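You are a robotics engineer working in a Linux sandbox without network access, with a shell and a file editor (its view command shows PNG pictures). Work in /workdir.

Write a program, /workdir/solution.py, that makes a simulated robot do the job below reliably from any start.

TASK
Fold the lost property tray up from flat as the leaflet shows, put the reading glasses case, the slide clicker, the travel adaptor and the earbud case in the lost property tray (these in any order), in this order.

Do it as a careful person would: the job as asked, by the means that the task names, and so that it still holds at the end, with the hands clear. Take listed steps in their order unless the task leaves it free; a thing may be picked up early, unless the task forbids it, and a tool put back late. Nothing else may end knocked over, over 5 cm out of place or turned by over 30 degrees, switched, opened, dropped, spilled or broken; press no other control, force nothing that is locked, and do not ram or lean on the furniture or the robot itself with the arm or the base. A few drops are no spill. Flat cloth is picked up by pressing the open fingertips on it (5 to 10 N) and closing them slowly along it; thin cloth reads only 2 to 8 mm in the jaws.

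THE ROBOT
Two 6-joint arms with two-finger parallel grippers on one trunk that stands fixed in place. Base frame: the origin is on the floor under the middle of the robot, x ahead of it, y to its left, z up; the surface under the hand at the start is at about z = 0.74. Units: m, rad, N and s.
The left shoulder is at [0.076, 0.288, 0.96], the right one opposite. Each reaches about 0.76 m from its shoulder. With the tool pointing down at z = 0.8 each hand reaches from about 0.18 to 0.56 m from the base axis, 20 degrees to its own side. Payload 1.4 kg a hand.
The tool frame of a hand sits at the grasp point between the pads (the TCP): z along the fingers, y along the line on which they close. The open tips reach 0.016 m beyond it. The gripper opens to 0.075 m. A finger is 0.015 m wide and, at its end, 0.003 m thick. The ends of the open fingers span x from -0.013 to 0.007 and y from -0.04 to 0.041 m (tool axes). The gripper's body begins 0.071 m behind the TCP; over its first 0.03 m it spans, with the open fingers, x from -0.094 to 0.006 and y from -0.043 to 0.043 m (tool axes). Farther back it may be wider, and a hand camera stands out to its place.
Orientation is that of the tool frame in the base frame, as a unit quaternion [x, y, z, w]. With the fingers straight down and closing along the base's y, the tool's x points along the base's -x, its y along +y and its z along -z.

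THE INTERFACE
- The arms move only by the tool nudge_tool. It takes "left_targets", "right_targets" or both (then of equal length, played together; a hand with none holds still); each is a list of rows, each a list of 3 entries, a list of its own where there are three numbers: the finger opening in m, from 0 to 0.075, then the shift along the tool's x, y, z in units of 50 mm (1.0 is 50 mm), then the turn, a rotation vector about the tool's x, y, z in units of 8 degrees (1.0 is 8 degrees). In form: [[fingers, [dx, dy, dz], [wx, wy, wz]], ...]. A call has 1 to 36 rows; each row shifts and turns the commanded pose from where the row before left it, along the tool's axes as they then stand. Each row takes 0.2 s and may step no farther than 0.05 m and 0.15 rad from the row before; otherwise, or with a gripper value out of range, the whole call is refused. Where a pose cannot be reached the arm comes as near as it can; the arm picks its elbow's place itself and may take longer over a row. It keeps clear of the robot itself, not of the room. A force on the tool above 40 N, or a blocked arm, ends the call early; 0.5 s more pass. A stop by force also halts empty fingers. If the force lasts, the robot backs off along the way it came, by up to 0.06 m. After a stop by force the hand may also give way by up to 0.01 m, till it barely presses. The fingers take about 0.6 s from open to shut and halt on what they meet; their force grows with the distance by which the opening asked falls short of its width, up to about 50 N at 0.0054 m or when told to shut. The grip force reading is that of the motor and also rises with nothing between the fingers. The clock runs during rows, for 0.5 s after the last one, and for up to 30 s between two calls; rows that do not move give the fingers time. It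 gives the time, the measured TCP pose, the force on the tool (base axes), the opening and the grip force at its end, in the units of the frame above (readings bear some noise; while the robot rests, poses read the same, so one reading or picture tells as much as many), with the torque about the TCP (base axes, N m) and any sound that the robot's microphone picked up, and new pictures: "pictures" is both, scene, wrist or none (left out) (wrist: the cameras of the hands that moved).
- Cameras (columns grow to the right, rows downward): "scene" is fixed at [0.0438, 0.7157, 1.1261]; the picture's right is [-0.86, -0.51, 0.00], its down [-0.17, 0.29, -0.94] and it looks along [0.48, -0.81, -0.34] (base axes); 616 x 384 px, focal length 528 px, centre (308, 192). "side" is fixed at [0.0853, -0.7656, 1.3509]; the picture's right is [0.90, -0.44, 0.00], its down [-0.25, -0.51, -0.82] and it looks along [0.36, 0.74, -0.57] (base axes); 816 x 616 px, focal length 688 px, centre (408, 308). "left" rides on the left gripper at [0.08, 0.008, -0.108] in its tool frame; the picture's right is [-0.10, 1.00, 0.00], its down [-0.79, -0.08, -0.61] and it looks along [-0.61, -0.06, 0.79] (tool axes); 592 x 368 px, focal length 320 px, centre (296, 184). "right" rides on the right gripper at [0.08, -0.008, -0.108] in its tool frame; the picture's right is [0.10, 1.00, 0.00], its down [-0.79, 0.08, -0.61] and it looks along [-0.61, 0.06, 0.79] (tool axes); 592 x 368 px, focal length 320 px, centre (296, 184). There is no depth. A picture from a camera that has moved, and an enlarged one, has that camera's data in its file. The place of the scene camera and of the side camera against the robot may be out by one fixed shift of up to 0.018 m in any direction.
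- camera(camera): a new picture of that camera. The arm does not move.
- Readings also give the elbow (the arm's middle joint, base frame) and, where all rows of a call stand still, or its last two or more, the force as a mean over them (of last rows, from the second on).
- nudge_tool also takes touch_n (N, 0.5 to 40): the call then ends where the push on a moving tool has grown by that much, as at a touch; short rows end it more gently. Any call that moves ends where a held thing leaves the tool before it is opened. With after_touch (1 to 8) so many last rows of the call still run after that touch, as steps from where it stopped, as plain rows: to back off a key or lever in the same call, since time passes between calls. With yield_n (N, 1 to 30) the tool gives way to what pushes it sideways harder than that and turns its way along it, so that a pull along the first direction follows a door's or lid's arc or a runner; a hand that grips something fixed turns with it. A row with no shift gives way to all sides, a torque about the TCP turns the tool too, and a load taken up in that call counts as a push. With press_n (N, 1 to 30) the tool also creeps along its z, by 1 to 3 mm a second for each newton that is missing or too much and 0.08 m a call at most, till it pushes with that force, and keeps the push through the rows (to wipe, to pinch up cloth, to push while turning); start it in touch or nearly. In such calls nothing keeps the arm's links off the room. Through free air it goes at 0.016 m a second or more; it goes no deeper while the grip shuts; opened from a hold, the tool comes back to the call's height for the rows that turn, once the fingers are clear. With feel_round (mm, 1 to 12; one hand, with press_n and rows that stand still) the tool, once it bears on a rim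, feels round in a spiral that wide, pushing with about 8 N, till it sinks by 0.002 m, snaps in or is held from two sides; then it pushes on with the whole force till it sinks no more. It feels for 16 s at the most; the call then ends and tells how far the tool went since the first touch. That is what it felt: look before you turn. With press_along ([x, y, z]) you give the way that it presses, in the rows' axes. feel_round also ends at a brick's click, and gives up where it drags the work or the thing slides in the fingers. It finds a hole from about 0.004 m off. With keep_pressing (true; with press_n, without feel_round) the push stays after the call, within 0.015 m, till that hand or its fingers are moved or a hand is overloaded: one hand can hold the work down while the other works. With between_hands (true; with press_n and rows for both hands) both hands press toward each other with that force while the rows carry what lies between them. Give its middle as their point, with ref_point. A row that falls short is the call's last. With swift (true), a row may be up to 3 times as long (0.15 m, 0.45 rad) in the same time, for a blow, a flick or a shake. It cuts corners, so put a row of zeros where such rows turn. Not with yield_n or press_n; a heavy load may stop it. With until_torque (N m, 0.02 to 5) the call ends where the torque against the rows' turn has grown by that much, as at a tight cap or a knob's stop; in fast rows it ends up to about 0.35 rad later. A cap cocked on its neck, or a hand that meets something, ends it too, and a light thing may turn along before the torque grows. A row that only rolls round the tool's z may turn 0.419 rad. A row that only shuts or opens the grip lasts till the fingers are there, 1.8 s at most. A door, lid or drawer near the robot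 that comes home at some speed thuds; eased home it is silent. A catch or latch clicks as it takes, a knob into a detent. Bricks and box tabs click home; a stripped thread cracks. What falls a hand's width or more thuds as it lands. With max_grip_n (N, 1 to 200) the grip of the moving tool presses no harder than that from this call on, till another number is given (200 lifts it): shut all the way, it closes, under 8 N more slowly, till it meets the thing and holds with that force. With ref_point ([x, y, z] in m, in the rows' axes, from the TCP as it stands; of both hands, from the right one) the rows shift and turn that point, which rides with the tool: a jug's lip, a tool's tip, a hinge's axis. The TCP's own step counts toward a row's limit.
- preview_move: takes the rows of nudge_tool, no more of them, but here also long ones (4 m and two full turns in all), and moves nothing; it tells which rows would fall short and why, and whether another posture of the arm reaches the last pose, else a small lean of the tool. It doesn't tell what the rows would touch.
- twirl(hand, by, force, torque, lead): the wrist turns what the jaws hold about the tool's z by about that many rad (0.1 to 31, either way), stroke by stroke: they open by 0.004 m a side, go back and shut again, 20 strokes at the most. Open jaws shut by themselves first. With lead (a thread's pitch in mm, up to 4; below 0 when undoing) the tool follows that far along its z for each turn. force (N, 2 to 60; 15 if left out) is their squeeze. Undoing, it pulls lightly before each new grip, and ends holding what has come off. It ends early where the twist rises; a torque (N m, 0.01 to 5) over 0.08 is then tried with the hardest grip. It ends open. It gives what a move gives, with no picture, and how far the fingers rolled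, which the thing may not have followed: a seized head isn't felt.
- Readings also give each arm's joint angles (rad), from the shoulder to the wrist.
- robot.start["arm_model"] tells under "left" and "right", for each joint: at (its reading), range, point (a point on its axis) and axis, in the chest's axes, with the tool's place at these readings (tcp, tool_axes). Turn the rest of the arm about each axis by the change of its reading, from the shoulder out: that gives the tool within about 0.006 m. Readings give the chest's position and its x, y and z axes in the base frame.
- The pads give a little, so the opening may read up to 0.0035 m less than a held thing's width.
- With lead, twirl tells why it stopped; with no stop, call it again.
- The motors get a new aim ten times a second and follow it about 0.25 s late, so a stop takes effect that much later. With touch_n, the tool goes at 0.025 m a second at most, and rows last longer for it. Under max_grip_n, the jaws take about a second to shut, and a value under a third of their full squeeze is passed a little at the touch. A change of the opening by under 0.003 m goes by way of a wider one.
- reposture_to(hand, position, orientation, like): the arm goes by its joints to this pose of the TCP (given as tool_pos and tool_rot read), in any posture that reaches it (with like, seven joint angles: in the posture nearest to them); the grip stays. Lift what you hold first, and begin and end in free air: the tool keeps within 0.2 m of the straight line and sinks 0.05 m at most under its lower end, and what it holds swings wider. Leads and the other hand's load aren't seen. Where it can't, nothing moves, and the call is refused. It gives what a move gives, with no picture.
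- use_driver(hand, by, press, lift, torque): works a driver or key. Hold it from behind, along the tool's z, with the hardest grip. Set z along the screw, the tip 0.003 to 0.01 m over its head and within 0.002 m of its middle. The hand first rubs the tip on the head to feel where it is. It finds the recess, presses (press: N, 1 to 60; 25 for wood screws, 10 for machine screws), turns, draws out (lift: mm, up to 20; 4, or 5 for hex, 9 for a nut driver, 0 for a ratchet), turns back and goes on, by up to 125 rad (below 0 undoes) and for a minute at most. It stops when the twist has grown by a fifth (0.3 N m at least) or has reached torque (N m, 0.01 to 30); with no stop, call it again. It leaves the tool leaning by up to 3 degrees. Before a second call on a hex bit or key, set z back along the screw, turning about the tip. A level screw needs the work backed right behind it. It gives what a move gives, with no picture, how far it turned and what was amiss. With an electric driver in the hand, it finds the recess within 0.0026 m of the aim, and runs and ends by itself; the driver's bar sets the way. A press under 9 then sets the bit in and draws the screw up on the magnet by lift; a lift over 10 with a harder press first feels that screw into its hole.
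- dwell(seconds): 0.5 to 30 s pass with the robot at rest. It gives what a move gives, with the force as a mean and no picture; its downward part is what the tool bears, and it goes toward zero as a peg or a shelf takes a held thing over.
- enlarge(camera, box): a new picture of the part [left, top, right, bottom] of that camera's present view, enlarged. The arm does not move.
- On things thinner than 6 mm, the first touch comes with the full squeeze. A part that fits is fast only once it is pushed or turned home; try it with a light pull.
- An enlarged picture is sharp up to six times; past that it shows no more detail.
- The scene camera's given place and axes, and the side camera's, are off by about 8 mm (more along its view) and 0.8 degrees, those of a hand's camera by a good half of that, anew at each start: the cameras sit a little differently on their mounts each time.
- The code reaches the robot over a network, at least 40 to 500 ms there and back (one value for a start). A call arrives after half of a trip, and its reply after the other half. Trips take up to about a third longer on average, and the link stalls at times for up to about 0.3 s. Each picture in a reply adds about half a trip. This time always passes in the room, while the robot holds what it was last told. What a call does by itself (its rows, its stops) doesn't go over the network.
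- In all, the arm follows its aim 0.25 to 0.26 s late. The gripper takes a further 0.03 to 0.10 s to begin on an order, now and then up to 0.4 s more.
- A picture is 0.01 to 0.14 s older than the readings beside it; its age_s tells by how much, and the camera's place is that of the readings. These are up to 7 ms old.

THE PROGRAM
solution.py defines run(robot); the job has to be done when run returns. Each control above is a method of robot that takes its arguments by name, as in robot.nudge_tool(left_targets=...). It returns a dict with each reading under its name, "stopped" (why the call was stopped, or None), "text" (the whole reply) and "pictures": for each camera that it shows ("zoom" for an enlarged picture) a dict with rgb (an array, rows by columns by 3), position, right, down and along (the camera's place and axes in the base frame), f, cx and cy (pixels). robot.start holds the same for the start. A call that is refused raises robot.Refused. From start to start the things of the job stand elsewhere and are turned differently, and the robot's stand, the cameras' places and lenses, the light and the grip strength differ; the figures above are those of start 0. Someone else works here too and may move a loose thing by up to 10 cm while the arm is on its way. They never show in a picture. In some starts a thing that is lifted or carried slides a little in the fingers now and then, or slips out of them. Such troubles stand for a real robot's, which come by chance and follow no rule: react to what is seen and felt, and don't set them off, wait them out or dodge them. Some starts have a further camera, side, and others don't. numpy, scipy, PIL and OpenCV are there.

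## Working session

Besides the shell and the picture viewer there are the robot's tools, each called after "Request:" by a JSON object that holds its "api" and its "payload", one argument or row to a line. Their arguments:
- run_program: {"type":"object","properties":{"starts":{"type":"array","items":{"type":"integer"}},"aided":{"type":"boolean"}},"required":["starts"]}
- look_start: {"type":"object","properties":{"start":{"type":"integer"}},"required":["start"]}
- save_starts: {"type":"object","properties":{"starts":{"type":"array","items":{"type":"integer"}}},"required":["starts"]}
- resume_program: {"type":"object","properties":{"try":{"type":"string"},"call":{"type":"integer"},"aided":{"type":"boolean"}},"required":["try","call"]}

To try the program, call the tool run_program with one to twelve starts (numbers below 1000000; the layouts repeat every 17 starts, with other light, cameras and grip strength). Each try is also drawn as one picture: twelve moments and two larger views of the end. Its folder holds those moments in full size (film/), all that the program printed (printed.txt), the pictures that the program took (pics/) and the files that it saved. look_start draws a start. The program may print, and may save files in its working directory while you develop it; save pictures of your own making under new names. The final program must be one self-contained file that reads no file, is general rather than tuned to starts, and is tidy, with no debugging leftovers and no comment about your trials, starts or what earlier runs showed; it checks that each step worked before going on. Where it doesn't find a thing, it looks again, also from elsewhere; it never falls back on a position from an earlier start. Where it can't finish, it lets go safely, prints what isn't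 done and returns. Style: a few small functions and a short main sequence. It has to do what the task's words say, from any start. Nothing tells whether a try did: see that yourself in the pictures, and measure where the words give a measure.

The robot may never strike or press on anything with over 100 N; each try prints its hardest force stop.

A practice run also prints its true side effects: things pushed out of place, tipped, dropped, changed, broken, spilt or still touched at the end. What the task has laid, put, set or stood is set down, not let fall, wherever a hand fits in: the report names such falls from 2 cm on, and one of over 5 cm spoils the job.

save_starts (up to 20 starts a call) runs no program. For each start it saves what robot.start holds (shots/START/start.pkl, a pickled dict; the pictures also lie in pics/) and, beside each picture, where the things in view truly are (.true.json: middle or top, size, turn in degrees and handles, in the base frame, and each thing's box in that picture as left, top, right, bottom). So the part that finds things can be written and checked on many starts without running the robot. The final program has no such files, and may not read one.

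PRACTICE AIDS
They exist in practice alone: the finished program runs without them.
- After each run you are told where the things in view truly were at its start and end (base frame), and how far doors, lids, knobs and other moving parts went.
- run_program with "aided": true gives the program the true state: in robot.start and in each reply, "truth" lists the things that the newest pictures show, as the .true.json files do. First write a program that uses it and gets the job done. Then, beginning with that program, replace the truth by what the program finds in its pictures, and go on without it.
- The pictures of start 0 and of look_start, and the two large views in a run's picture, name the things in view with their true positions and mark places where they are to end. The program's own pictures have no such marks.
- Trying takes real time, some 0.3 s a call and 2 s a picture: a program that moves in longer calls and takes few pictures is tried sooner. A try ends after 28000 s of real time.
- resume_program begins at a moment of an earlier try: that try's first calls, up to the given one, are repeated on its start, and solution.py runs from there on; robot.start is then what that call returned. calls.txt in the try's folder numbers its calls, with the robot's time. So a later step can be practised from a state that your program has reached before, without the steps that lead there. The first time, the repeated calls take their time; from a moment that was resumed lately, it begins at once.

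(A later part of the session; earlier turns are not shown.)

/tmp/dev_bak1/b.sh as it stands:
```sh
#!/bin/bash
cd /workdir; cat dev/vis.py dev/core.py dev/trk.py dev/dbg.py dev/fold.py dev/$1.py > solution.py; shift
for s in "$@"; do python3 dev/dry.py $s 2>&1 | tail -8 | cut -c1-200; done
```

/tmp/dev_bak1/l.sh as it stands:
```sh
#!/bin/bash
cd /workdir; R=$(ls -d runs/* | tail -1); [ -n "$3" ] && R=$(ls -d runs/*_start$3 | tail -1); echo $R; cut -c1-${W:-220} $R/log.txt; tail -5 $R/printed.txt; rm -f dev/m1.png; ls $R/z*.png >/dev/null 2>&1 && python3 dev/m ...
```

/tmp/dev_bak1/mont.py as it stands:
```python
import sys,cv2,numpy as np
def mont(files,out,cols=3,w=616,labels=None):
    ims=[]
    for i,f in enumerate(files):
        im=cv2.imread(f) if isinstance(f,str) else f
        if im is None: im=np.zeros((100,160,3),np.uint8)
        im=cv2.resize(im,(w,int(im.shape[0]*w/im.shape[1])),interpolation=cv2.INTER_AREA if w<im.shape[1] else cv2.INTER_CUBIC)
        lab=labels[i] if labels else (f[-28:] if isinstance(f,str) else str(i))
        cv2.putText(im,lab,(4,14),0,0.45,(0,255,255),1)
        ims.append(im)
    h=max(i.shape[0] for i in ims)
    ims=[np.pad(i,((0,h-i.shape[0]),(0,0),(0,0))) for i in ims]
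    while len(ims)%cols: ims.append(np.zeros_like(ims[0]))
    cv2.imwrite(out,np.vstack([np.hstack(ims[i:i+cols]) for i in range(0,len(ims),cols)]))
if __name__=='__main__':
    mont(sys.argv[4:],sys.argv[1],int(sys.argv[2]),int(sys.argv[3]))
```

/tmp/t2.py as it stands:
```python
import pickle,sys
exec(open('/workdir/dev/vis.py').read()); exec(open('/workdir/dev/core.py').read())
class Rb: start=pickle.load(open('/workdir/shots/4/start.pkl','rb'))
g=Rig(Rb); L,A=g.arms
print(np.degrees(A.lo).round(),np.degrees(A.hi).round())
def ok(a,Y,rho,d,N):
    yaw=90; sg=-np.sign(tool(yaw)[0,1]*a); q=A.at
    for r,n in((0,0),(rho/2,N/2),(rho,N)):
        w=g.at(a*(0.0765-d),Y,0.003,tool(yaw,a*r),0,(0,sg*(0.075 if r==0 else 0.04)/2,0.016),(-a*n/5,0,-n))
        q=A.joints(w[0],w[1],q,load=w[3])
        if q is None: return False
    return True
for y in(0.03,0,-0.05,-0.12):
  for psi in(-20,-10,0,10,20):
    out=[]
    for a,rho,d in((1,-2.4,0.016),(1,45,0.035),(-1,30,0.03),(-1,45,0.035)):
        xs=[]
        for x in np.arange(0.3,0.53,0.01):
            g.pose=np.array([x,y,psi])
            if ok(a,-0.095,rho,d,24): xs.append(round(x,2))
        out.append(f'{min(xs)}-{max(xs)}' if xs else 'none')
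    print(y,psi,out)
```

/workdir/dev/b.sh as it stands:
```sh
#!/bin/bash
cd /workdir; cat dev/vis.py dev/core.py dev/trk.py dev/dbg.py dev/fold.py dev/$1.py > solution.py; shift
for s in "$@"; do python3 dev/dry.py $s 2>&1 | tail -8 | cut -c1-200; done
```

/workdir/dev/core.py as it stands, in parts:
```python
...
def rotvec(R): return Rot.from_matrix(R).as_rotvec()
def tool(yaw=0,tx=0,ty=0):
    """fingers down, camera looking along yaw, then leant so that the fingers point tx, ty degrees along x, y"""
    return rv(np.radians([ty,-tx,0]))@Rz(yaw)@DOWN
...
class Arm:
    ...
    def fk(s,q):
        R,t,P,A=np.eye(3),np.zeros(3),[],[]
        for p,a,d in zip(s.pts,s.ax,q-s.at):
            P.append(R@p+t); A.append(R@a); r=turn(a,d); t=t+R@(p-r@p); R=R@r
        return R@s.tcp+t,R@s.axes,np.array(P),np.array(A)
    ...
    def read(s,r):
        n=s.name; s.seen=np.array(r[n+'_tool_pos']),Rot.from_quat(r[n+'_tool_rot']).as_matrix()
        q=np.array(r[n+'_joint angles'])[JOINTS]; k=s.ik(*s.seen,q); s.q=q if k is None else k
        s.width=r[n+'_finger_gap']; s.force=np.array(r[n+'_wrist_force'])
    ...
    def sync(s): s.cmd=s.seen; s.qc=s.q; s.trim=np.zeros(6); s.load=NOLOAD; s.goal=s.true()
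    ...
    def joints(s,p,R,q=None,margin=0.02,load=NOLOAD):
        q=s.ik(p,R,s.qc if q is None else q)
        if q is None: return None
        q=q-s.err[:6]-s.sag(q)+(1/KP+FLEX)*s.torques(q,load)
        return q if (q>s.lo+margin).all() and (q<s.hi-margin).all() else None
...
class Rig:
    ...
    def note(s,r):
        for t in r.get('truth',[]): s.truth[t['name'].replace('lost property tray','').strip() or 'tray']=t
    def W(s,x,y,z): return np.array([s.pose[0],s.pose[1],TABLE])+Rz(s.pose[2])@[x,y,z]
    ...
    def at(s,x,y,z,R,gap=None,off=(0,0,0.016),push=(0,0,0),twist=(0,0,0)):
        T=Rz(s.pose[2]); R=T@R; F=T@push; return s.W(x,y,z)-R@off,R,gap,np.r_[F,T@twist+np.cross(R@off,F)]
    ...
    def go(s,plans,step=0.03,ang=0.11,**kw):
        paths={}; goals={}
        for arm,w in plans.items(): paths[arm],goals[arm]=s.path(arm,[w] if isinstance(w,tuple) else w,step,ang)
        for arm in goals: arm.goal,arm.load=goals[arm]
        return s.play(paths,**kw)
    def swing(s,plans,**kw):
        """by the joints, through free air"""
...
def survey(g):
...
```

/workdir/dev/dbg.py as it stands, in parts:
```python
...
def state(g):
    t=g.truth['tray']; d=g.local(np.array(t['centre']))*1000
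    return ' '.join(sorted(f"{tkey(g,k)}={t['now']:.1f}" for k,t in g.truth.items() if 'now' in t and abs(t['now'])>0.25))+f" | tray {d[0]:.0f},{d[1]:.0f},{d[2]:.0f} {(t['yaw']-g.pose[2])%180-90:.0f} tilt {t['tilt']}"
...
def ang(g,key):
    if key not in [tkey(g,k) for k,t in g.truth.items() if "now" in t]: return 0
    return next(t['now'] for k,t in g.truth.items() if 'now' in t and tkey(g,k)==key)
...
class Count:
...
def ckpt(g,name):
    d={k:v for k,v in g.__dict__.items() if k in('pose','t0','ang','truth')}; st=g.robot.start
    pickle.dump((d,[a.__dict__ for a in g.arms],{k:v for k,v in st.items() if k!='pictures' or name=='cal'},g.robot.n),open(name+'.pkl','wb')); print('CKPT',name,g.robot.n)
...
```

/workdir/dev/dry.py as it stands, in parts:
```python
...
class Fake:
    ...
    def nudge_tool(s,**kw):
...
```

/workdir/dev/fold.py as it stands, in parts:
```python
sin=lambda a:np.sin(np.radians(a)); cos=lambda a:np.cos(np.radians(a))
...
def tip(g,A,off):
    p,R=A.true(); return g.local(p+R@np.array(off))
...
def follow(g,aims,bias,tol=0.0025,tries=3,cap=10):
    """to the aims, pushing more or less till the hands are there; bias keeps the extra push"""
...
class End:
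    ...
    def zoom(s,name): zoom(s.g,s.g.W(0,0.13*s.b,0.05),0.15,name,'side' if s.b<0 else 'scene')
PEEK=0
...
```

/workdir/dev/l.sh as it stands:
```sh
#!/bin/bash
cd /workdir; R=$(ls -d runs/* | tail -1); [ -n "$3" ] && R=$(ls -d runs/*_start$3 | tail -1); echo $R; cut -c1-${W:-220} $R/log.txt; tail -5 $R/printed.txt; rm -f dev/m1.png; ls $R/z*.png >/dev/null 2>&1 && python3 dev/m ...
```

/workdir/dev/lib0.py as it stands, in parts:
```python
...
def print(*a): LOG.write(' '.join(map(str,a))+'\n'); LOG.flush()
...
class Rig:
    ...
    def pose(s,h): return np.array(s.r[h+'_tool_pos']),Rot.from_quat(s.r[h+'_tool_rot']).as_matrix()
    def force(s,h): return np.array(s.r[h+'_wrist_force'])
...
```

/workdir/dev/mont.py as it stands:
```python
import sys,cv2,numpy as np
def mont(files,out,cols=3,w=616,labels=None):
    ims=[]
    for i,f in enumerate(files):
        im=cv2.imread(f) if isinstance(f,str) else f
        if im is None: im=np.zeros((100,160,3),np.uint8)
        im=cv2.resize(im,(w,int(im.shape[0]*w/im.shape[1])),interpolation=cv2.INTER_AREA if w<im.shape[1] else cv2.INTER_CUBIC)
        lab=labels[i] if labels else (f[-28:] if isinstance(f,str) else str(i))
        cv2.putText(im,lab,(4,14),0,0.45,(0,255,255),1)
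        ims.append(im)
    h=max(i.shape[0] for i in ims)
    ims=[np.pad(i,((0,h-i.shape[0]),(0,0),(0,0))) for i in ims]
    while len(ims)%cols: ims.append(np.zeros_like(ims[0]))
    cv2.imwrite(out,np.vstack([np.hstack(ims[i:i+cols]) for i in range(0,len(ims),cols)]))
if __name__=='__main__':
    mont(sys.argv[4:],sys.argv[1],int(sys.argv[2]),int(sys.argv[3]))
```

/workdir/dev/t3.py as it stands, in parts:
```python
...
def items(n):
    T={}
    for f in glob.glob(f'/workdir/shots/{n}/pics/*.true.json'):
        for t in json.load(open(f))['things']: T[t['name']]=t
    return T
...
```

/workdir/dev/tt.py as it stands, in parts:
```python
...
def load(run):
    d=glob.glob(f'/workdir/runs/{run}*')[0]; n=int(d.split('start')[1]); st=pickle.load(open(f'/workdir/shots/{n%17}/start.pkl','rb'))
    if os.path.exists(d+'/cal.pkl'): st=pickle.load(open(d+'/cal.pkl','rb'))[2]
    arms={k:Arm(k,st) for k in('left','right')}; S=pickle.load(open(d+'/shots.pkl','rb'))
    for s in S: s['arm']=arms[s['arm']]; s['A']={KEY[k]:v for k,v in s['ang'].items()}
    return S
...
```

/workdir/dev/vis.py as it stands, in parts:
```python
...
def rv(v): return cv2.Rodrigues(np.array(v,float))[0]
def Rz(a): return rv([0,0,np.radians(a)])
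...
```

```bash
cd /workdir; grep -l -i "between_hands\|squeez\|buckl" dev/*.py; for i in 2 3 4 5 6 7 8 9 10 11 12 13 14 15; do echo "e$i: $(grep -c . dev/e$i.py) $(grep -h -o 'def [a-z_]*' dev/e$i.py | tr '\n' ' ') $(grep -c 'for [aA] in g.arms\|{L:.*R:' dev/e$i.py)"; done; cat dev/t2.py | head -12 | cut -c1-200; cat dev/t10.py | cut -c1-200
```

```text
e2: 20 def run def st  0
e3: 13 def run  0
e4: 18 def run  0
e5: 17 def run def st  0
e6: 15 def run def  def sh  0
e7: 18 def scoop def run  1
e8: 28 def tips def ratchet def  def sh def run  1
e9: 29 def roll_lift def  def sh def run  1
e10: 36 def roll_lift def  def sh def run  0
e11: 23 def refit def run def  def sh  0
e12: 28 def wall def  def run  0
e13: 37 def hold def wall def  def  def run  0
e14: 31 def wall def  def  def run  1
e15: 25 def ang def trial def  def run  0
exec(open('/workdir/dev/tt.py').read()); exec(open('/workdir/dev/fold.py').read())
st=pickle.load(open('/workdir/shots/4/start.pkl','rb'))
class Rb: start=st
g=Rig(Rb)
def ok(A,ways):
    q=A.at
    for w in ways:
        q=A.joints(w[0],w[1],q,0.04,w[3])
        if q is None: return False
    return True
def walltop(A,a):
    P=Edge(g,A,(a*0.0765,0.095*A.side),(a,0),'')
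import pickle,sys
exec(open('dev/vis.py').read()); exec(open('dev/core.py').read()); exec(open('dev/fold.py').read())
st=pickle.load(open('shots/4/start.pkl','rb'))
class R: start=st
g=Rig(R); A=g.left
for x,ty,Y,pitch in((0.408,0,0.095,-20),(0.43,0,0.095,-20),(0.39,0,0.095,-20),(0.408,0.04,0.095,-20),(0.408,0,0.095,-30),(0.408,0,0.095,-10)):
    P=Edge(g,A,(-0.0765,Y),(-1,0),'N',pitch); g.pose=np.array([x,ty,0]); print(x,ty,Y,pitch)
    for roll in(0,44,54):
        w=P(0,0.003,roll,0.05); q=A.joints(*w[:2],A.at,-1)
        if q is not None:
            p,R_,Pj,Ax=A.fk(q); J=np.vstack([np.cross(Ax,p-Pj).T,Ax.T]); F=np.linalg.solve(J.T,np.diag([1,1,1,.15,.15,.15]))[:3]
            print('  ',roll,np.degrees(q).round(),np.abs(F).sum(1).round(),Pj[2].round(2),Pj[4].round(2),(w[0]+w[1]@[0.08,0,-0.108]-g.W(0,0,0)).round(3))
```

```bash
cd /workdir; python3 - <<'E'
from PIL import Image
im=Image.open('runs/061_start4/z03_down.png'); print(im.size); im.save('dev/m1.png')
E
```

```text
(816, 616)
```

View /workdir/dev/m1.png

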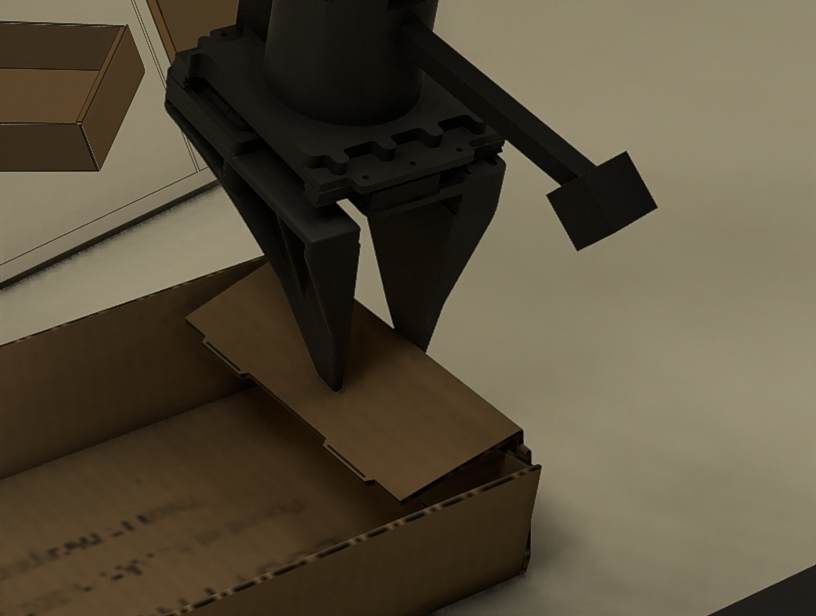

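```bash
cd /workdir; cat > dev/pair.py <<'E'
class Walls:
    """both hands' shut fingertips on the outside of the two long walls; the hand far takes the far one"""
    def __init__(s,g,far,Y=0.0,d=0.012,pitch=(-22,-10)):
        s.g=g; s.a={A:1 if A is far else -1 for A in g.arms}; s.Y={A:Y+d*A.side for A in g.arms}
        s.pitch={A:pitch[A is not far] for A in g.arms}; s.dz={A:0 for A in g.arms}; s.bias={A:np.zeros(6) for A in g.arms}
    def off(s,A): return np.array([0.004,-0.003*np.sign(tool(-90*A.side)[0,1]*s.a[A]),0.016])
    def __call__(s,A,r,z,lean=0,H=0,V=0):
        a=s.a[A]; R=tool(-90*A.side,a*lean)@rv([0,np.radians(s.pitch[A]),0]); B=s.g.arms[A is s.g.left]
        return s.g.at(a*r,s.Y[A],z+s.dz[A],R,0.0,s.off(A),(-a*H,-H*(s.Y[A]-s.Y[B])/(2*r),-V))
    def tips(s): return {A:tip(s.g,A,s.off(A)) for A in s.g.arms}
    def half(s): return sum(s.a[A]*p[0] for A,p in s.tips().items())/2
    def log(s,k):
        g=s.g; g.note(g.robot.camera(camera='scene')) if PEEK else 0
        print(' ',k,*[f"({s.a[A]*p[0]*1e3:.0f},{p[1]*1e3:.0f},{(p[2]-s.dz[A])*1e3:.0f})b{(Rz(-g.pose[2])@s.bias[A][:3]).round().astype(int).tolist()}".replace(' ','') for A,p in s.tips().items()],round(ang(g,'F')),round(ang(g,'N')),state(g).split('| tray')[1])
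E
cat > dev/t11.py <<'E'
import pickle
for f in('vis','core','fold','pair'): exec(open(f'dev/{f}.py').read())
st=pickle.load(open('shots/4/start.pkl','rb'))
class R: start=st
g=Rig(R); L,Rr=g.arms
print(np.degrees(L.lo).round(),np.degrees(L.hi).round())
for x,y in((0.38,0),(0.40,0),(0.38,0.06),(0.40,0.06),(0.43,0.06)):
  g.pose=np.array([x,y,0])
  for pitch in(-10,-22,-35):
    P=Walls(g,L,pitch=(pitch,-10)); out=[]
    for r,z,lean,H in((0.145,0,0,0),(0.13,0,0,16),(0.145,0,10,0),(0.08,0.04,-10,10),(0.038,0.012,-25,3)):
        w=P(L,r,z,lean,H); q=L.joints(*w[:2],L.at,-1,w[3]); out.append('-' if q is None else f'{np.degrees(q[2]):.0f}/{np.degrees(np.minimum(q-L.lo,L.hi-q).min()):.0f}')
    print(x,y,pitch,*out)
E
python3 dev/t11.py
```

```text
[-148.  -88.    2.  -88.    2. -118.] [173. 118. 175.  88. 178. 118.]
0.38 0 -10 - - 47/39 - -
0.38 0 -22 38/32 53/16 65/54 51/13 36/7
0.38 0 -35 58/49 69/32 77/58 70/28 61/26
0.4 0 -10 - - 30/28 - -
0.4 0 -22 - 36/7 55/49 35/4 -
0.4 0 -35 45/42 59/26 69/57 60/23 48/19
0.38 0.06 -10 39/25 54/9 66/48 52/5 37/-1
0.38 0.06 -22 56/39 68/20 77/54 67/16 56/12
0.38 0.06 -35 68/49 79/31 85/51 78/26 69/24
0.4 0.06 -10 - 37/1 56/43 36/-3 -
0.4 0.06 -22 43/32 57/14 69/53 56/10 41/5
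0.4 0.06 -35 57/44 69/25 77/50 69/22 59/18
0.43 0.06 -10 - - 35/32 - -
0.43 0.06 -22 - 29/-0 53/46 29/-4 -
0.43 0.06 -35 33/31 51/15 64/49 52/12 36/6
```

```bash
cd /workdir; cat > dev/e33.py <<'E'
exec(open('/workdir/dev/pair.py').read()); PEEK=1
def run(robot):
    g=Rig(Count(robot)); survey(g); L,R=g.arms; ckpt(g,'cal'); E=0.1293
    P=Walls(g,L,0.04,pitch=(-30,-10)); both=lambda *k,**kw:{A:P(A,*k,**kw) for A in g.arms}
    g.swing(both(E+0.02,0.08,8),hold=1); g.go(both(E+0.016,0.012,5)); g.go(both(E+0.016,0,5,0,5),step=0.006); P.log('down')
    for A,p in P.tips().items(): P.dz[A]=p[2]; print(p[2])
    g.go(both(E-0.004,0,3,4,3),step=0.01); P.log('in'); t=P.tips()
    r={A:P.a[A]*t[A][0] for A in g.arms}; at=lambda z,H,V=0,dr=0:{A:P(A,r[A]-dr,z,3,H,V) for A in g.arms}
    g.go(at(0,9,2)); P.log('H9'); g.go(at(0.025,9),step=0.006,hold=1); P.log('lift'); zoom(g,g.W(0,0,0.03),0.2,'lift','scene'); h0=P.half()
    for H in(12,15,18,21,24):
        g.go(at(0.03,H,0,0.005),hold=1); P.log(f'H{H}')
        if P.half()<h0-0.006: break
    zoom(g,g.W(0,0,0.03),0.2,'buck','scene')
    for th in(45,60,75,90):
        follow(g,both(0.0765+0.053*cos(th)+0.002,min(0.053*sin(th)-0.002,0.042),0,9),P.bias,0.005,3,10); P.log(th)
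    zoom(g,g.W(0,0,0.03),0.2,'up','scene')
    for th,lean in((105,-8),(120,-15),(135,-20),(150,-22),(164,-22)):
        F=0.13*(min(th,140)-60); follow(g,both(0.0765+0.04*cos(th)+0.0015*sin(th),0.0015+0.04*sin(th)-0.0015*cos(th),lean,F*sin(th),-F*cos(th)),P.bias,0.004,3,12); P.log(th)
    zoom(g,g.W(0,0,0.03),0.2,'flat','scene')
    for th,lean in((135,-20),(105,-8)):
        F=0.13*(th-90); g.go(both(0.0765+0.04*cos(th),0.04*sin(th),lean,F*sin(th),-F*cos(th)))
    g.go(both(0.1,0.045,0)); g.go(both(0.1,0.1,0)); P.log('end')
E
dev/b.sh e33
```

```text
(no output)
```

Request:
{"api": "run_program", "payload": {
  "starts": [4],
  "aided": true
}}

```text
start 4: the program ran to its end; ended at 74 s after 67 calls; force stops 0; side effects: none; picture: runs/063_start4/film.png
truly, at the start (base frame, m): lost property tray middle [0.401, -0.001, 0.741], turned 97.0 degrees; reading glasses case middle [0.439, 0.33, 0.756], turned -54.0 degrees; lost property tray inside top [0.397, -0.002, 0.743], turned 97.0 degrees; slide clicker middle [0.426, -0.485, 0.75], turned 120.0 degrees; travel adaptor middle [0.309, -0.352, 0.759], turned -102.0 degrees; earbud case middle [0.292, 0.314, 0.752], turned 23.0 degrees; lost property tray right back ear middle [0.282, 0.14, 0.741], turned to 0.0 degrees (shut 90.0, open 0.0); lost property tray right outer wall middle [0.384, 0.148, 0.741], turned to 0.0 degrees (shut 90.0, open 0.0); lost property tray right wall top middle [0.38, 0.177, 0.741], turned to 0.0 degrees (shut 90.0, open 0.0); lost property tray right inner wall middle [0.377, 0.207, 0.741], turned to 0.0 degrees (shut 90.0, open 0.0); lost property tray back wall middle [0.299, -0.013, 0.741], turned to 0.0 degrees (shut 90.0, open 0.0); lost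 property tray right front ear middle [0.485, 0.164, 0.741], turned to 0.0 degrees (shut 90.0, open 0.0); lost property tray left back ear middle [0.318, -0.166, 0.741], turned to 0.0 degrees (shut 90.0, open 0.0); lost property tray front wall middle [0.504, 0.011, 0.741], turned to 0.0 degrees (shut 90.0, open 0.0); lost property tray left wall top middle [0.422, -0.18, 0.741], turned to 0.0 degrees (shut 90.0, open 0.0); lost property tray left outer wall middle [0.419, -0.15, 0.741], turned to 0.0 degrees (shut 90.0, open 0.0)
truly, at the end (base frame, m): lost property tray middle [0.332, -0.024, 0.742], turned 109.0 degrees; reading glasses case middle [0.439, 0.33, 0.756], turned -54.0 degrees; lost property tray inside top [0.328, -0.025, 0.743], turned 109.0 degrees; slide clicker middle [0.426, -0.485, 0.75], turned 120.0 degrees; travel adaptor middle [0.309, -0.352, 0.759], turned -102.0 degrees; earbud case middle [0.292, 0.314, 0.752], turned 23.0 degrees; lost property tray front wall middle [0.43, 0.009, 0.742], turned to -0.1 degrees (shut 90.0, open 0.0); lost property tray back wall middle [0.234, -0.056, 0.742], turned to 0.0 degrees (shut 90.0, open 0.0); lost property tray right outer wall middle [0.284, 0.119, 0.742], turned to -0.0 degrees (shut 90.0, open 0.0); lost property tray right wall top middle [0.275, 0.147, 0.742], turned to 0.0 degrees (shut 90.0, open 0.0); lost property tray right back ear middle [0.186, 0.09, 0.742], turned to 0.0 degrees (shut 90.0, open 0.0); lost property tray right front ear middle [0.379, 0.155, 0.742], turned to 0.1 degrees (shut 90.0, open 0.0); lost property tray right inner wall middle [0.265, 0.175, 0.742], turned to 0.0 degrees (shut 90.0, open 0.0); lost property tray left outer wall middle [0.379, -0.166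, 0.742], turned to -0.0 degrees (shut 90.0, open 0.0); lost property tray left front ear middle [0.477, -0.138, 0.742], turned to 0.1 degrees (shut 90.0, open 0.0); lost property tray left back ear middle [0.284, -0.202, 0.742], turned to 0.0 degrees (shut 90.0, open 0.0)
truly, parts that move: lost property tray right back ear turns from 90 (shut) to 0 (open) degrees: 0 at the start, 0 to 0 on the way, 0 at the end; lost property tray right outer wall turns from 90 (shut) to 0 (open) degrees: 0 at the start, 0 to 0 on the way, -0 at the end; lost property tray right wall top turns from 90 (shut) to 0 (open) degrees: 0 at the start, 0 to 0 on the way, 0 at the end; lost property tray right inner wall turns from 90 (shut) to 0 (open) degrees: 0 at the start, 0 to 0 on the way, 0 at the end; lost property tray back wall turns from 90 (shut) to 0 (open) degrees: 0 at the start, 0 to 0 on the way, 0 at the end; lost property tray right front ear turns from 90 (shut) to 0 (open) degrees: 0 at the start, 0 to 0.1 on the way, 0.1 at the end; lost property tray left back ear turns from 90 (shut) to 0 (open) degrees: 0 at the start, 0 to 0 on the way, 0 at the end; lost property tray front wall turns from 90 (shut) to 0 (open) degrees: 0 at the start, -0.1 to 0 on the way, -0.1 at the end
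```

```bash
cd /workdir; W=150 dev/l.sh 2 700
```

```text
runs/063_start4
CAL [ 0.3921 -0.0025  7.081 ] 1476 1637 0.19 [2, 2]
CKPT cal 13
  down (139,56,1)b[0,0,0] (147,23,4)b[0,0,0] 0 0  9,0,1 -0 tilt 0
0.0005766338712421826
0.0043014546884349025
  in (128,54,1)b[0,0,0] (101,37,2)b[0,0,0] 0 0  11,0,2 -0 tilt 0
STOP the arm was blocked (h  [[7, -1, 3], [-2, -2, 2]] row 2 (left 
  H9 (117,50,2)b[0,0,0] (31,53,20)b[0,0,0] 0 0  -6,-5,2 1 tilt 0
  lift (30,55,6)b[0,0,0] (29,51,42)b[0,0,0] 0 0  -62,-14,2 12 tilt 0
STOP the arm was blocked (a  [[1, 0, -1], [0, 0, -1]] row 1 (row 1  the arm would meet the other arm;  the arm would meet the other arm;
  H12 (32,55,6)b[0,0,0] (29,51,42)b[0,0,0] 0 0  -62,-14,2 12 tilt 0
STOP   [[-1, 0, 1], [0, 0, 0]] row 2 (row 2  the arm would meet the other arm;
  H15 (22,57,7)b[0,0,0] (11,54,52)b[0,0,0] 0 0  -62,-14,2 12 tilt 0
  45 (117,51,43)b[10,1,-2] (114,29,39)b[-10,0,-1] 0 0  -62,-14,2 12 tilt 0
  60 (103,52,40)b[10,1,0] (105,31,44)b[-10,-1,-2] 0 0  -62,-14,2 12 tilt 0
  75 (91,49,42)b[10,1,0] (92,29,43)b[-10,-1,-2] 0 0  -62,-14,2 12 tilt 0
  90 (79,49,43)b[10,1,0] (78,30,45)b[-10,-1,-2] 0 0  -62,-14,2 12 tilt 0
  105 (68,53,42)b[6,1,0] (67,29,42)b[-5,-1,0] 0 0  -62,-14,2 12 tilt 0
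  120 (56,54,34)b[8,2,3] (56,27,36)b[-7,-1,3] 0 0  -62,-14,2 12 tilt 0
  135 (46,55,26)b[8,1,7] (50,26,28)b[-7,-1,4] 0 0  -62,-14,2 12 tilt 0
  150 (44,53,20)b[6,1,7] (42,30,24)b[-5,-1,9] 0 0  -62,-14,2 12 tilt 0
  164 (39,53,12)b[3,1,9] (38,28,13)b[-2,-1,7] 0 0  -62,-14,2 12 tilt 0
  end (98,47,102)b[3,1,9] (97,26,101)b[-2,-1,7] 0 0  -62,-14,2 12 tilt 0
```

View /workdir/dev/m1.png

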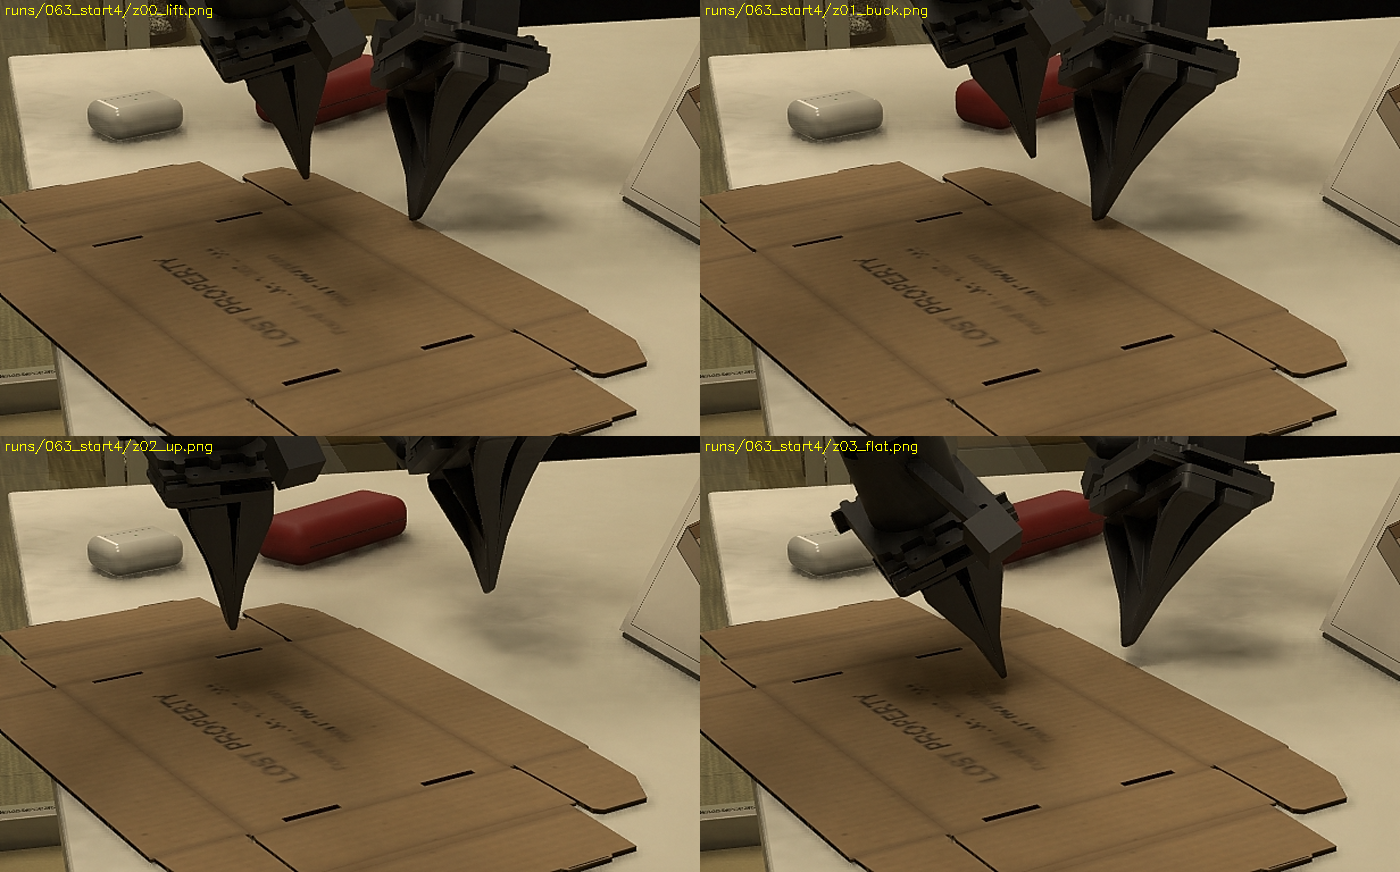

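```bash
cd /workdir; python3 - <<'E'
p='dev/e33.py'; s=open(p).read()
a=s.index("    g.swing(both(E+0.02"); b=s.index("    for H in(12,15")
s=s[:a]+'''    g.swing(both(E+0.012,0.08,8),hold=1); g.go(both(E+0.01,0.015,5)); follow(g,both(E+0.009,0.008,5),{A:np.zeros(6) for A in g.arms},0.002,2,2); g.go(both(E+0.009,0,5,0,14),step=0.006); P.log('down')
    for A,p in P.tips().items(): P.dz[A]=p[2]; print(p[2])
    for H,V in((3,8),(6,8),(9,8),(12,6)):
        g.go(both(E,0,3,H,V),step=0.01); P.log(f'in{H}')
        if P.half()<E-0.008: return
    t=P.tips(); r={A:P.a[A]*t[A][0] for A in g.arms}; at=lambda z,H,V=0,dr=0:{A:P(A,r[A]-dr,z,3,H,V) for A in g.arms}; h0=P.half()
    for z in(0.004,0.012,0.025):
        g.go(at(z,12),step=0.006,hold=1); P.log('lift')
        if P.half()<h0-0.03: return
    zoom(g,g.W(0,0,0.03),0.2,'lift','scene')
'''+s[b:].replace('(12,15,18','(15,18')
open(p,'w').write(s)
E
dev/b.sh e33
```

```text
(no output)
```

Request:
{"api": "run_program", "payload": {
  "starts": [4],
  "aided": true
}}

```text
start 4: the program ran to its end; ended at 47 s after 31 calls; force stops 0; side effects: lost tray is still touched; picture: runs/064_start4/film.png
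truly, at the start (base frame, m): lost property tray middle [0.401, -0.001, 0.741], turned 97.0 degrees; reading glasses case middle [0.439, 0.33, 0.756], turned -54.0 degrees; lost property tray inside top [0.397, -0.002, 0.743], turned 97.0 degrees; slide clicker middle [0.426, -0.485, 0.75], turned 120.0 degrees; travel adaptor middle [0.309, -0.352, 0.759], turned -102.0 degrees; earbud case middle [0.292, 0.314, 0.752], turned 23.0 degrees; lost property tray right back ear middle [0.282, 0.14, 0.741], turned to 0.0 degrees (shut 90.0, open 0.0); lost property tray right outer wall middle [0.384, 0.148, 0.741], turned to 0.0 degrees (shut 90.0, open 0.0); lost property tray right wall top middle [0.38, 0.177, 0.741], turned to 0.0 degrees (shut 90.0, open 0.0); lost property tray right inner wall middle [0.377, 0.207, 0.741], turned to 0.0 degrees (shut 90.0, open 0.0); lost property tray back wall middle [0.299, -0.013, 0.741], turned to 0.0 degrees (shut 90.0, open 0.0); lost property tray right front ear middle [0.485, 0.164, 0.741], turned to 0.0 degrees (shut 90.0, open 0.0); lost property tray left back ear middle [0.318, -0.166, 0.741], turned to 0.0 degrees (shut 90.0, open 0.0); lost property tray front wall middle [0.504, 0.011, 0.741], turned to 0.0 degrees (shut 90.0, open 0.0); lost property tray left wall top middle [0.422, -0.18, 0.741], turned to 0.0 degrees (shut 90.0, open 0.0); lost property tray left outer wall middle [0.419, -0.15, 0.741], turned to 0.0 degrees (shut 90.0, open 0.0)
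truly, at the end (base frame, m): lost property tray middle [0.406, -0.005, 0.741], turned 96.0 degrees; reading glasses case middle [0.439, 0.33, 0.756], turned -54.0 degrees; lost property tray inside top [0.402, -0.005, 0.743], turned 96.0 degrees; slide clicker middle [0.426, -0.485, 0.75], turned 120.0 degrees; travel adaptor middle [0.309, -0.352, 0.759], turned -102.0 degrees; earbud case middle [0.292, 0.314, 0.752], turned 23.0 degrees; lost property tray right outer wall middle [0.391, 0.145, 0.742], turned to 0.0 degrees (shut 90.0, open 0.0); lost property tray front wall middle [0.509, 0.006, 0.742], turned to 0.4 degrees (shut 90.0, open 0.0); lost property tray back wall middle [0.304, -0.015, 0.742], turned to 0.2 degrees (shut 90.0, open 0.0); lost property tray right front ear middle [0.492, 0.159, 0.742], turned to 0.0 degrees (shut 90.0, open 0.0); lost property tray right wall top middle [0.388, 0.174, 0.742], turned to 0.0 degrees (shut 90.0, open 0.0); lost property tray right back ear middle [0.289, 0.138, 0.742], turned to -0.0 degrees (shut 90.0, open 0.0); lost property tray right inner wall middle [0.385, 0.203, 0.742], turned to 0.0 degrees (shut 90.0, open 0.0); lost property tray left outer wall middle [0.422, -0.154, 0.742], turned to 0.1 degrees (shut 90.0, open 0.0); lost property tray left front ear middle [0.524, -0.148, 0.742], turned to 0.1 degrees (shut 90.0, open 0.0); lost property tray left back ear middle [0.321, -0.169, 0.742], turned to 0.1 degrees (shut 90.0, open 0.0)
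truly, parts that move: lost property tray right back ear turns from 90 (shut) to 0 (open) degrees: 0 at the start, 0 to 0 on the way, -0 at the end; lost property tray right outer wall turns from 90 (shut) to 0 (open) degrees: 0 at the start, 0 to 0 on the way, 0 at the end; lost property tray right wall top turns from 90 (shut) to 0 (open) degrees: 0 at the start, 0 to 0 on the way, 0 at the end; lost property tray right inner wall turns from 90 (shut) to 0 (open) degrees: 0 at the start, 0 to 0 on the way, 0 at the end; lost property tray back wall turns from 90 (shut) to 0 (open) degrees: 0 at the start, 0 to 0.3 on the way, 0.2 at the end; lost property tray right front ear turns from 90 (shut) to 0 (open) degrees: 0 at the start, 0 to 0 on the way, 0 at the end; lost property tray left back ear turns from 90 (shut) to 0 (open) degrees: 0 at the start, 0 to 0.1 on the way, 0.1 at the end; lost property tray front wall turns from 90 (shut) to 0 (open) degrees: 0 at the start, 0 to 0.4 on the way, 0.4 at the end
```

```bash
cd /workdir; W=150 dev/l.sh 2 700
```

```text
runs/064_start4
CAL [ 0.3919 -0.0024  6.9656] 1459 1619 0.19 [2, 2]
CKPT cal 13
  down (135,50,2)b[0,0,0] (139,27,5)b[0,0,0] 0 0  9,0,1 0 tilt 0
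0.0022944641267929056
0.004830348143228025
  in3 (135,49,-0)b[0,0,0] (139,24,-0)b[0,0,0] 0 0  9,0,1 0 tilt 0
  in6 (137,48,1)b[0,0,0] (141,23,-1)b[0,0,0] 0 0  9,0,1 0 tilt 0
  in9 (136,48,1)b[0,0,0] (128,23,-1)b[0,0,0] 0 0  15,-0,2 -1 tilt 0
STOP the arm was blocked (h  [[13, 2, 8], [-8, 0, 5]] row 2 (left 
  in12 (139,48,-1)b[0,0,0] (132,21,-1)b[0,0,0] 0 0  15,-0,2 -1 tilt 0
STOP the arm was blocked (h  [[-3, 1, 0], [0, 0, 0]] row 5 (left 
  lift (138,45,9)b[0,0,0] (134,17,-1)b[0,0,0] 0 0  14,-3,1 -1 tilt 0
  lift (17,50,4)b[0,0,0] (29,60,45)b[0,0,0] 0 0  14,-4,1 -1 tilt 0
```

```bash
cd /workdir; grep -rh -o "blocked[^\[]\{0,200\}" runs/*/log.txt runs/*/printed.txt runs/*/calls.txt 2>/dev/null | awk 'length>30' | sort | uniq -c | sort -rn | head -8 | cut -c1-260; tail -4 runs/064_start4/calls.txt | cut -c1-300
```

```text
     13 blocked (hand on something outside); the commanded pose is now the measured one 
      1 blocked; the commanded pose is now the measured one 
      1 blocked; t raise_end:604<ends:639 
      1 blocked (hand on something outside); t 1 3
28 44.7 s nudge_tool
29 44.8 s camera
30 46.5 s nudge_tool
31 46.6 s camera
```

```bash
cd /workdir; cat > dev/e34.py <<'E'
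exec(open('/workdir/dev/pair.py').read()); PEEK=1
def lag(A):
    p,R=A.seen; c,C=A.cmd; return f"{np.linalg.norm(p-c)*1e3:.0f}mm/{np.degrees(np.linalg.norm(rotvec(R.T@C))):.1f}°/{A.force.round().astype(int).tolist()}"
def run(robot):
    g=Rig(Count(robot)); survey(g); L,R=g.arms; ckpt(g,'cal'); E=0.1293
    P=Walls(g,L,0.04,pitch=(-30,-10)); both=lambda *k,**kw:{A:P(A,*k,**kw) for A in g.arms}
    g.swing(both(E+0.012,0.08,8),hold=1); g.go(both(E+0.012,0.015,2)); g.go(both(E+0.012,0,2,0,12),step=0.006); P.log('down')
    for A,p in P.tips().items(): P.dz[A]=p[2]
    for H in(6,8,9,10,11,12,13,14,15):
        was={A:A.seen for A in g.arms}; plan={A:P(A,E+0.003,0,0,H,6) for A in g.arms}
        aim={A:A.fk(A.joints(*w[:2],load=w[3]))[:2] for A,w in plan.items()}
        ok=g.go(plan,step=0.01); print(H,*[f"{np.linalg.norm(A.seen[0]-aim[A][0])*1e3:.0f}mm/{np.degrees(np.linalg.norm(rotvec(A.seen[1].T@aim[A][1]))):.1f}°/{A.force.round().astype(int).tolist()}" for A in g.arms],round(P.half()*1e3))
        if not ok: print(g.r['stopped']); break
    g.go(both(E+0.003,0,-6,4,6),step=0.01); P.log('again')
    def rows(A,ups):
        R=A.cmd[1]; return [[0.0,(R.T@[0,0,u]/0.05).tolist(),[0,0,0]] for u in ups]
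    ups=[0]*10+[0.003]*14+[0]*6
    g.r=g.robot.nudge_tool(left_targets=rows(L,ups),right_targets=rows(R,ups),press_n=15,between_hands=True,pictures='scene'); g.note(g.r)
    print(g.r['text'][:900])
    for A in g.arms: A.read(g.r); A.sync()
    P.log('between'); zoom(g,g.W(0,0,0.03),0.2,'lift','scene')
E
dev/b.sh e34
```

```text
(no output)
```

Request:
{"api": "run_program", "payload": {
  "starts": [4],
  "aided": true
}}

```text
start 4: the program ran to its end; ended at 49 s after 26 calls; force stops 0; side effects: lost tray front is still touched; lost tray back is still touched; picture: runs/065_start4/film.png
truly, at the start (base frame, m): lost property tray middle [0.401, -0.001, 0.741], turned 97.0 degrees; reading glasses case middle [0.439, 0.33, 0.756], turned -54.0 degrees; lost property tray inside top [0.397, -0.002, 0.743], turned 97.0 degrees; slide clicker middle [0.426, -0.485, 0.75], turned 120.0 degrees; travel adaptor middle [0.309, -0.352, 0.759], turned -102.0 degrees; earbud case middle [0.292, 0.314, 0.752], turned 23.0 degrees; lost property tray right back ear middle [0.282, 0.14, 0.741], turned to 0.0 degrees (shut 90.0, open 0.0); lost property tray right outer wall middle [0.384, 0.148, 0.741], turned to 0.0 degrees (shut 90.0, open 0.0); lost property tray right wall top middle [0.38, 0.177, 0.741], turned to 0.0 degrees (shut 90.0, open 0.0); lost property tray right inner wall middle [0.377, 0.207, 0.741], turned to 0.0 degrees (shut 90.0, open 0.0); lost property tray back wall middle [0.299, -0.013, 0.741], turned to 0.0 degrees (shut 90.0, open 0.0); lost property tray right front ear middle [0.485, 0.164, 0.741], turned to 0.0 degrees (shut 90.0, open 0.0); lost property tray left back ear middle [0.318, -0.166, 0.741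], turned to 0.0 degrees (shut 90.0, open 0.0); lost property tray front wall middle [0.504, 0.011, 0.741], turned to 0.0 degrees (shut 90.0, open 0.0); lost property tray left wall top middle [0.422, -0.18, 0.741], turned to 0.0 degrees (shut 90.0, open 0.0); lost property tray left outer wall middle [0.419, -0.15, 0.741], turned to 0.0 degrees (shut 90.0, open 0.0)
truly, at the end (base frame, m): lost property tray middle [0.397, -0.014, 0.761], turned 103.0 degrees; reading glasses case middle [0.439, 0.33, 0.756], turned -54.0 degrees; lost property tray inside top [0.393, -0.015, 0.762], turned 103.0 degrees; slide clicker middle [0.426, -0.485, 0.75], turned 120.0 degrees; travel adaptor middle [0.309, -0.352, 0.759], turned -102.0 degrees; earbud case middle [0.292, 0.314, 0.752], turned 23.0 degrees; lost property tray back wall middle [0.298, -0.037, 0.745], turned to 0.1 degrees (shut 90.0, open 0.0); lost property tray front wall middle [0.496, 0.01, 0.777], turned to 0.0 degrees (shut 90.0, open 0.0); lost property tray right front ear middle [0.459, 0.159, 0.777], turned to 0.1 degrees (shut 90.0, open 0.0); lost property tray right back ear middle [0.263, 0.113, 0.746], turned to 0.1 degrees (shut 90.0, open 0.0); lost property tray right outer wall middle [0.362, 0.132, 0.761], turned to 0.0 degrees (shut 90.0, open 0.0); lost property tray right wall top middle [0.355, 0.161, 0.761], turned to -0.0 degrees (shut 90.0, open 0.0); lost property tray left back ear middle [0.334, -0.187, 0.746], turned to 0.1 degrees (shut 90.0, open 0.0); lost property tray right inner wall middle [0.349, 0.19, 0.761], turned to -0.0 degrees (shut 90.0, open 0.0); lost property tray left outer wall middle [0.431, -0.16, 0.761], turned to -0.0 degrees (shut 90.0, open 0.0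); lost property tray left front ear middle [0.53, -0.141, 0.777], turned to 0.0 degrees (shut 90.0, open 0.0)
truly, parts that move: lost property tray right back ear turns from 90 (shut) to 0 (open) degrees: 0 at the start, 0 to 0.1 on the way, 0.1 at the end; lost property tray right outer wall turns from 90 (shut) to 0 (open) degrees: 0 at the start, 0 to 0 on the way, 0 at the end; lost property tray right wall top turns from 90 (shut) to 0 (open) degrees: 0 at the start, 0 to 0 on the way, -0 at the end; lost property tray right inner wall turns from 90 (shut) to 0 (open) degrees: 0 at the start, 0 to 0 on the way, -0 at the end; lost property tray back wall turns from 90 (shut) to 0 (open) degrees: 0 at the start, 0 to 0.1 on the way, 0.1 at the end; lost property tray right front ear turns from 90 (shut) to 0 (open) degrees: 0 at the start, 0 to 0.1 on the way, 0.1 at the end; lost property tray left back ear turns from 90 (shut) to 0 (open) degrees: 0 at the start, 0 to 0.1 on the way, 0.1 at the end; lost property tray front wall turns from 90 (shut) to 0 (open) degrees: 0 at the start, 0 to 0 on the way, 0 at the end
```

```bash
cd /workdir; W=250 dev/l.sh 1 700
```

```text
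runs/065_start4
CAL [ 0.3922 -0.0026  6.9378] 1469 1633 0.21 [2, 2]
CKPT cal 13
  down (135,56,2)b[0,0,0] (143,22,4)b[0,0,0] 0 0  9,1,1 0 tilt 0
6 78mm/15.6°/[13, 0, 5] 28mm/6.4°/[-6, -7, 5] 130
8 94mm/19.3°/[15, 0, 5] 43mm/9.6°/[-7, -3, 5] 131
9 102mm/21.0°/[14, 2, 5] 51mm/11.2°/[-9, -3, 5] 132
STOP the arm was blocked (h  [[14, 2, 5], [-9, -3, 5]] row 1 (left 
10 128mm/27.1°/[-1, 1, -1] 72mm/16.0°/[0, 2, -1] 137
stopped in row 1 (left hand): the arm was blocked (hand on something outside); the commanded pose is now the measured one
  again (128,52,-1)b[0,0,0] (126,25,1)b[0,0,0] 0 0  12,0,2 -1 tilt 0
time_s: 48.1
left_tool_pos: [0.5003, 0.0619, 0.8025]
left_tool_rot: [0.643, 0.716, -0.151, 0.227]
left_wrist_force: [16.0, 4.2, 0.6]
left_mean force: [20.41, 2.67, -0.6]
left_wrist_torque: [-0.07, -0.09, -0.02]
left_finger_gap: 0.0
left_grip_force: 45.1
left_joint angles: [0.426, 0.796, 0.0, 1.459, 0.518, 1.148, -0.96]
left_elbow: [0.2488, 0.2164, 1.1449]
right_tool_pos: [0.2635, -0.013, 0.7601]
right_tool_rot: [0.728, -0.681, -0.078, 0.032]
right_wrist_force: [-14.0, -6.5, -1.6]
right_mean force: [-19.74, -11.86, -0.2]
right_wrist_torque: [-0.03, 0.08, 0.06]
right_finger_gap: 0.0
right_grip_force: 45.8
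right_joint angles: [0.955, 0.735, 0.0, 1.737, 0.712, 1.407, -0.684]
right_elbow: [0.1763, -0.1402, 1.1544]
left joints allow a turn about the tool's z of: [0.0, -2.967]
right joints allow a turn about the tool's z of: [0.0, -1.222]
chest position: [-0.0, -0.0001, 0.9599]
chest axes: [[1.
  between (102,53,37)b[0,0,0] (131,-3,0)b[0,0,0] 0 0  3,-12,21 6 tilt 9
```

```bash
cd /workdir; cut -c1-210 dev/e7.py | head -14; echo; cut -c1-210 dev/e13.py | head -22
```

```text
def scoop(g,A,E,d,R,L,over,name,gap=0.075,press=0.004,angs=(0,1,2,3,4.5,6,9,13,20,30)):
    """E edge point (X,Y), d inward unit dir, R tool (tray frame)"""
    E=np.array(E); d=np.array(d,float); sg=-np.sign(R[:2,1]@d); off=(0,sg*gap/2,0.016)
    P=lambda s,z:g.at(*(E+s*d),z,R,gap,off)
    g.go({A:P(-0.008,0.04)}); g.go({A:P(-0.008,0.01)},hold=1); g.settle([A]); show(g,A,name+' above',off)
    g.go({A:P(-0.008,-press)},step=0.005,hold=1); show(g,A,' down',off)
    g.go({A:P(over,-press)},step=0.005,hold=1); show(g,A,' push',off); snap(g,A,name+'push')
    for a in np.radians(angs):
        g.go({A:P(L-(L-over)*np.cos(a),L*np.sin(a))},step=0.004); show(g,A,f' {np.degrees(a):.0f}',off)
    snap(g,A,name+'end')
    g.go({A:P(-0.02,0.06)}); show(g,A,' off',off)
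def run(robot):
    g=Rig(robot); survey(g); L,R=g.arms; print(state(g))
    for A,B,b,lean in((L,R,1,10),(R,L,-1,30)):

def hold(g,B,x,y,n=25):
    H=lambda z,n=0:g.at(x,y,z,tool(0,10,-22*B.side),0.0,push=(0,0,-n))
    g.swing({B:H(0.09)}); g.go({B:[H(0.012),H(0.003,n)]},step=0.02); sh(g,B,'hold'); return H
def wall(g,A,a,Y):
    out=np.array([a,0,0.]); yaw=-90*A.side; sg=-np.sign(tool(yaw)[:,1]@out); S=lambda t:sh(g,A,t)
    def P(x,z,rho,gap,w=None,down=0,M=0,inw=0):
        return g.at(a*(0.0765-x),Y,z,tool(yaw,a*rho),gap,(0,sg*(gap if w is None else w)/2,0.016),(-a*inw,0,-down),(0,-a*M,0))
    g.swing({A:P(0.014,0.07,-2.4,0.075)},max_grip_n=26); g.go({A:P(0.014,0.012,-2.4,0.075)},hold=1); g.settle([A])
    g.go({A:P(0.014,0.003,-2.4,0.075,down=26,M=-0.3)}); S('down')
    g.go({A:P(0.012,0.003,-2.4,0.04,0.066,26,-0.2,3)},hold=5); S('close')
    g.go({A:P(0.012,0.003,13,0.04,0.064,26,0.3,3)},ang=0.05); S('13')
    g.go({A:P(0.008,0.003,30,0.04,0.058,24,0.5,3)},ang=0.05); S('30')
    for i in range(2):
        g.go({A:[P(0.003,0.003,15,0.04,0.056,10),P(0.003,0.003,12,0.07,down=10),P(0.003,0.003,-1,0.07,down=20)]},hold=1); S('open')
        g.go({A:P(0.003,0.003,-1,0.03,0.052,22)},hold=4); S('close')
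        g.go({A:P(0.003,0.003,30,0.03,0.05,22,0.5)},ang=0.06,hold=1); S('30')
    g.go({A:P(0.0015,0.02,0,0.0,None,20,0.6)},hold=6,max_grip_n=200); S('clamp')
    g.go({A:P(0.009,0.025,18,0.0,None,15,0.8)},hold=2); S('over')
    g.note(g.robot.dwell(seconds=30)); S('30 s')
    g.go({A:P(-0.003,0.025,-10,0.0)}); g.go({A:P(0.03,0.025,0,0.075)},hold=3); S('free')
    def T(th,rest,r=0.043):
        c,s=np.cos(np.radians(th)),np.sin(np.radians(th)); F=0.017*min(max(th-rest,0),0.4*th+9)/r; x=-0.053*c if c>0 else -r*c
```

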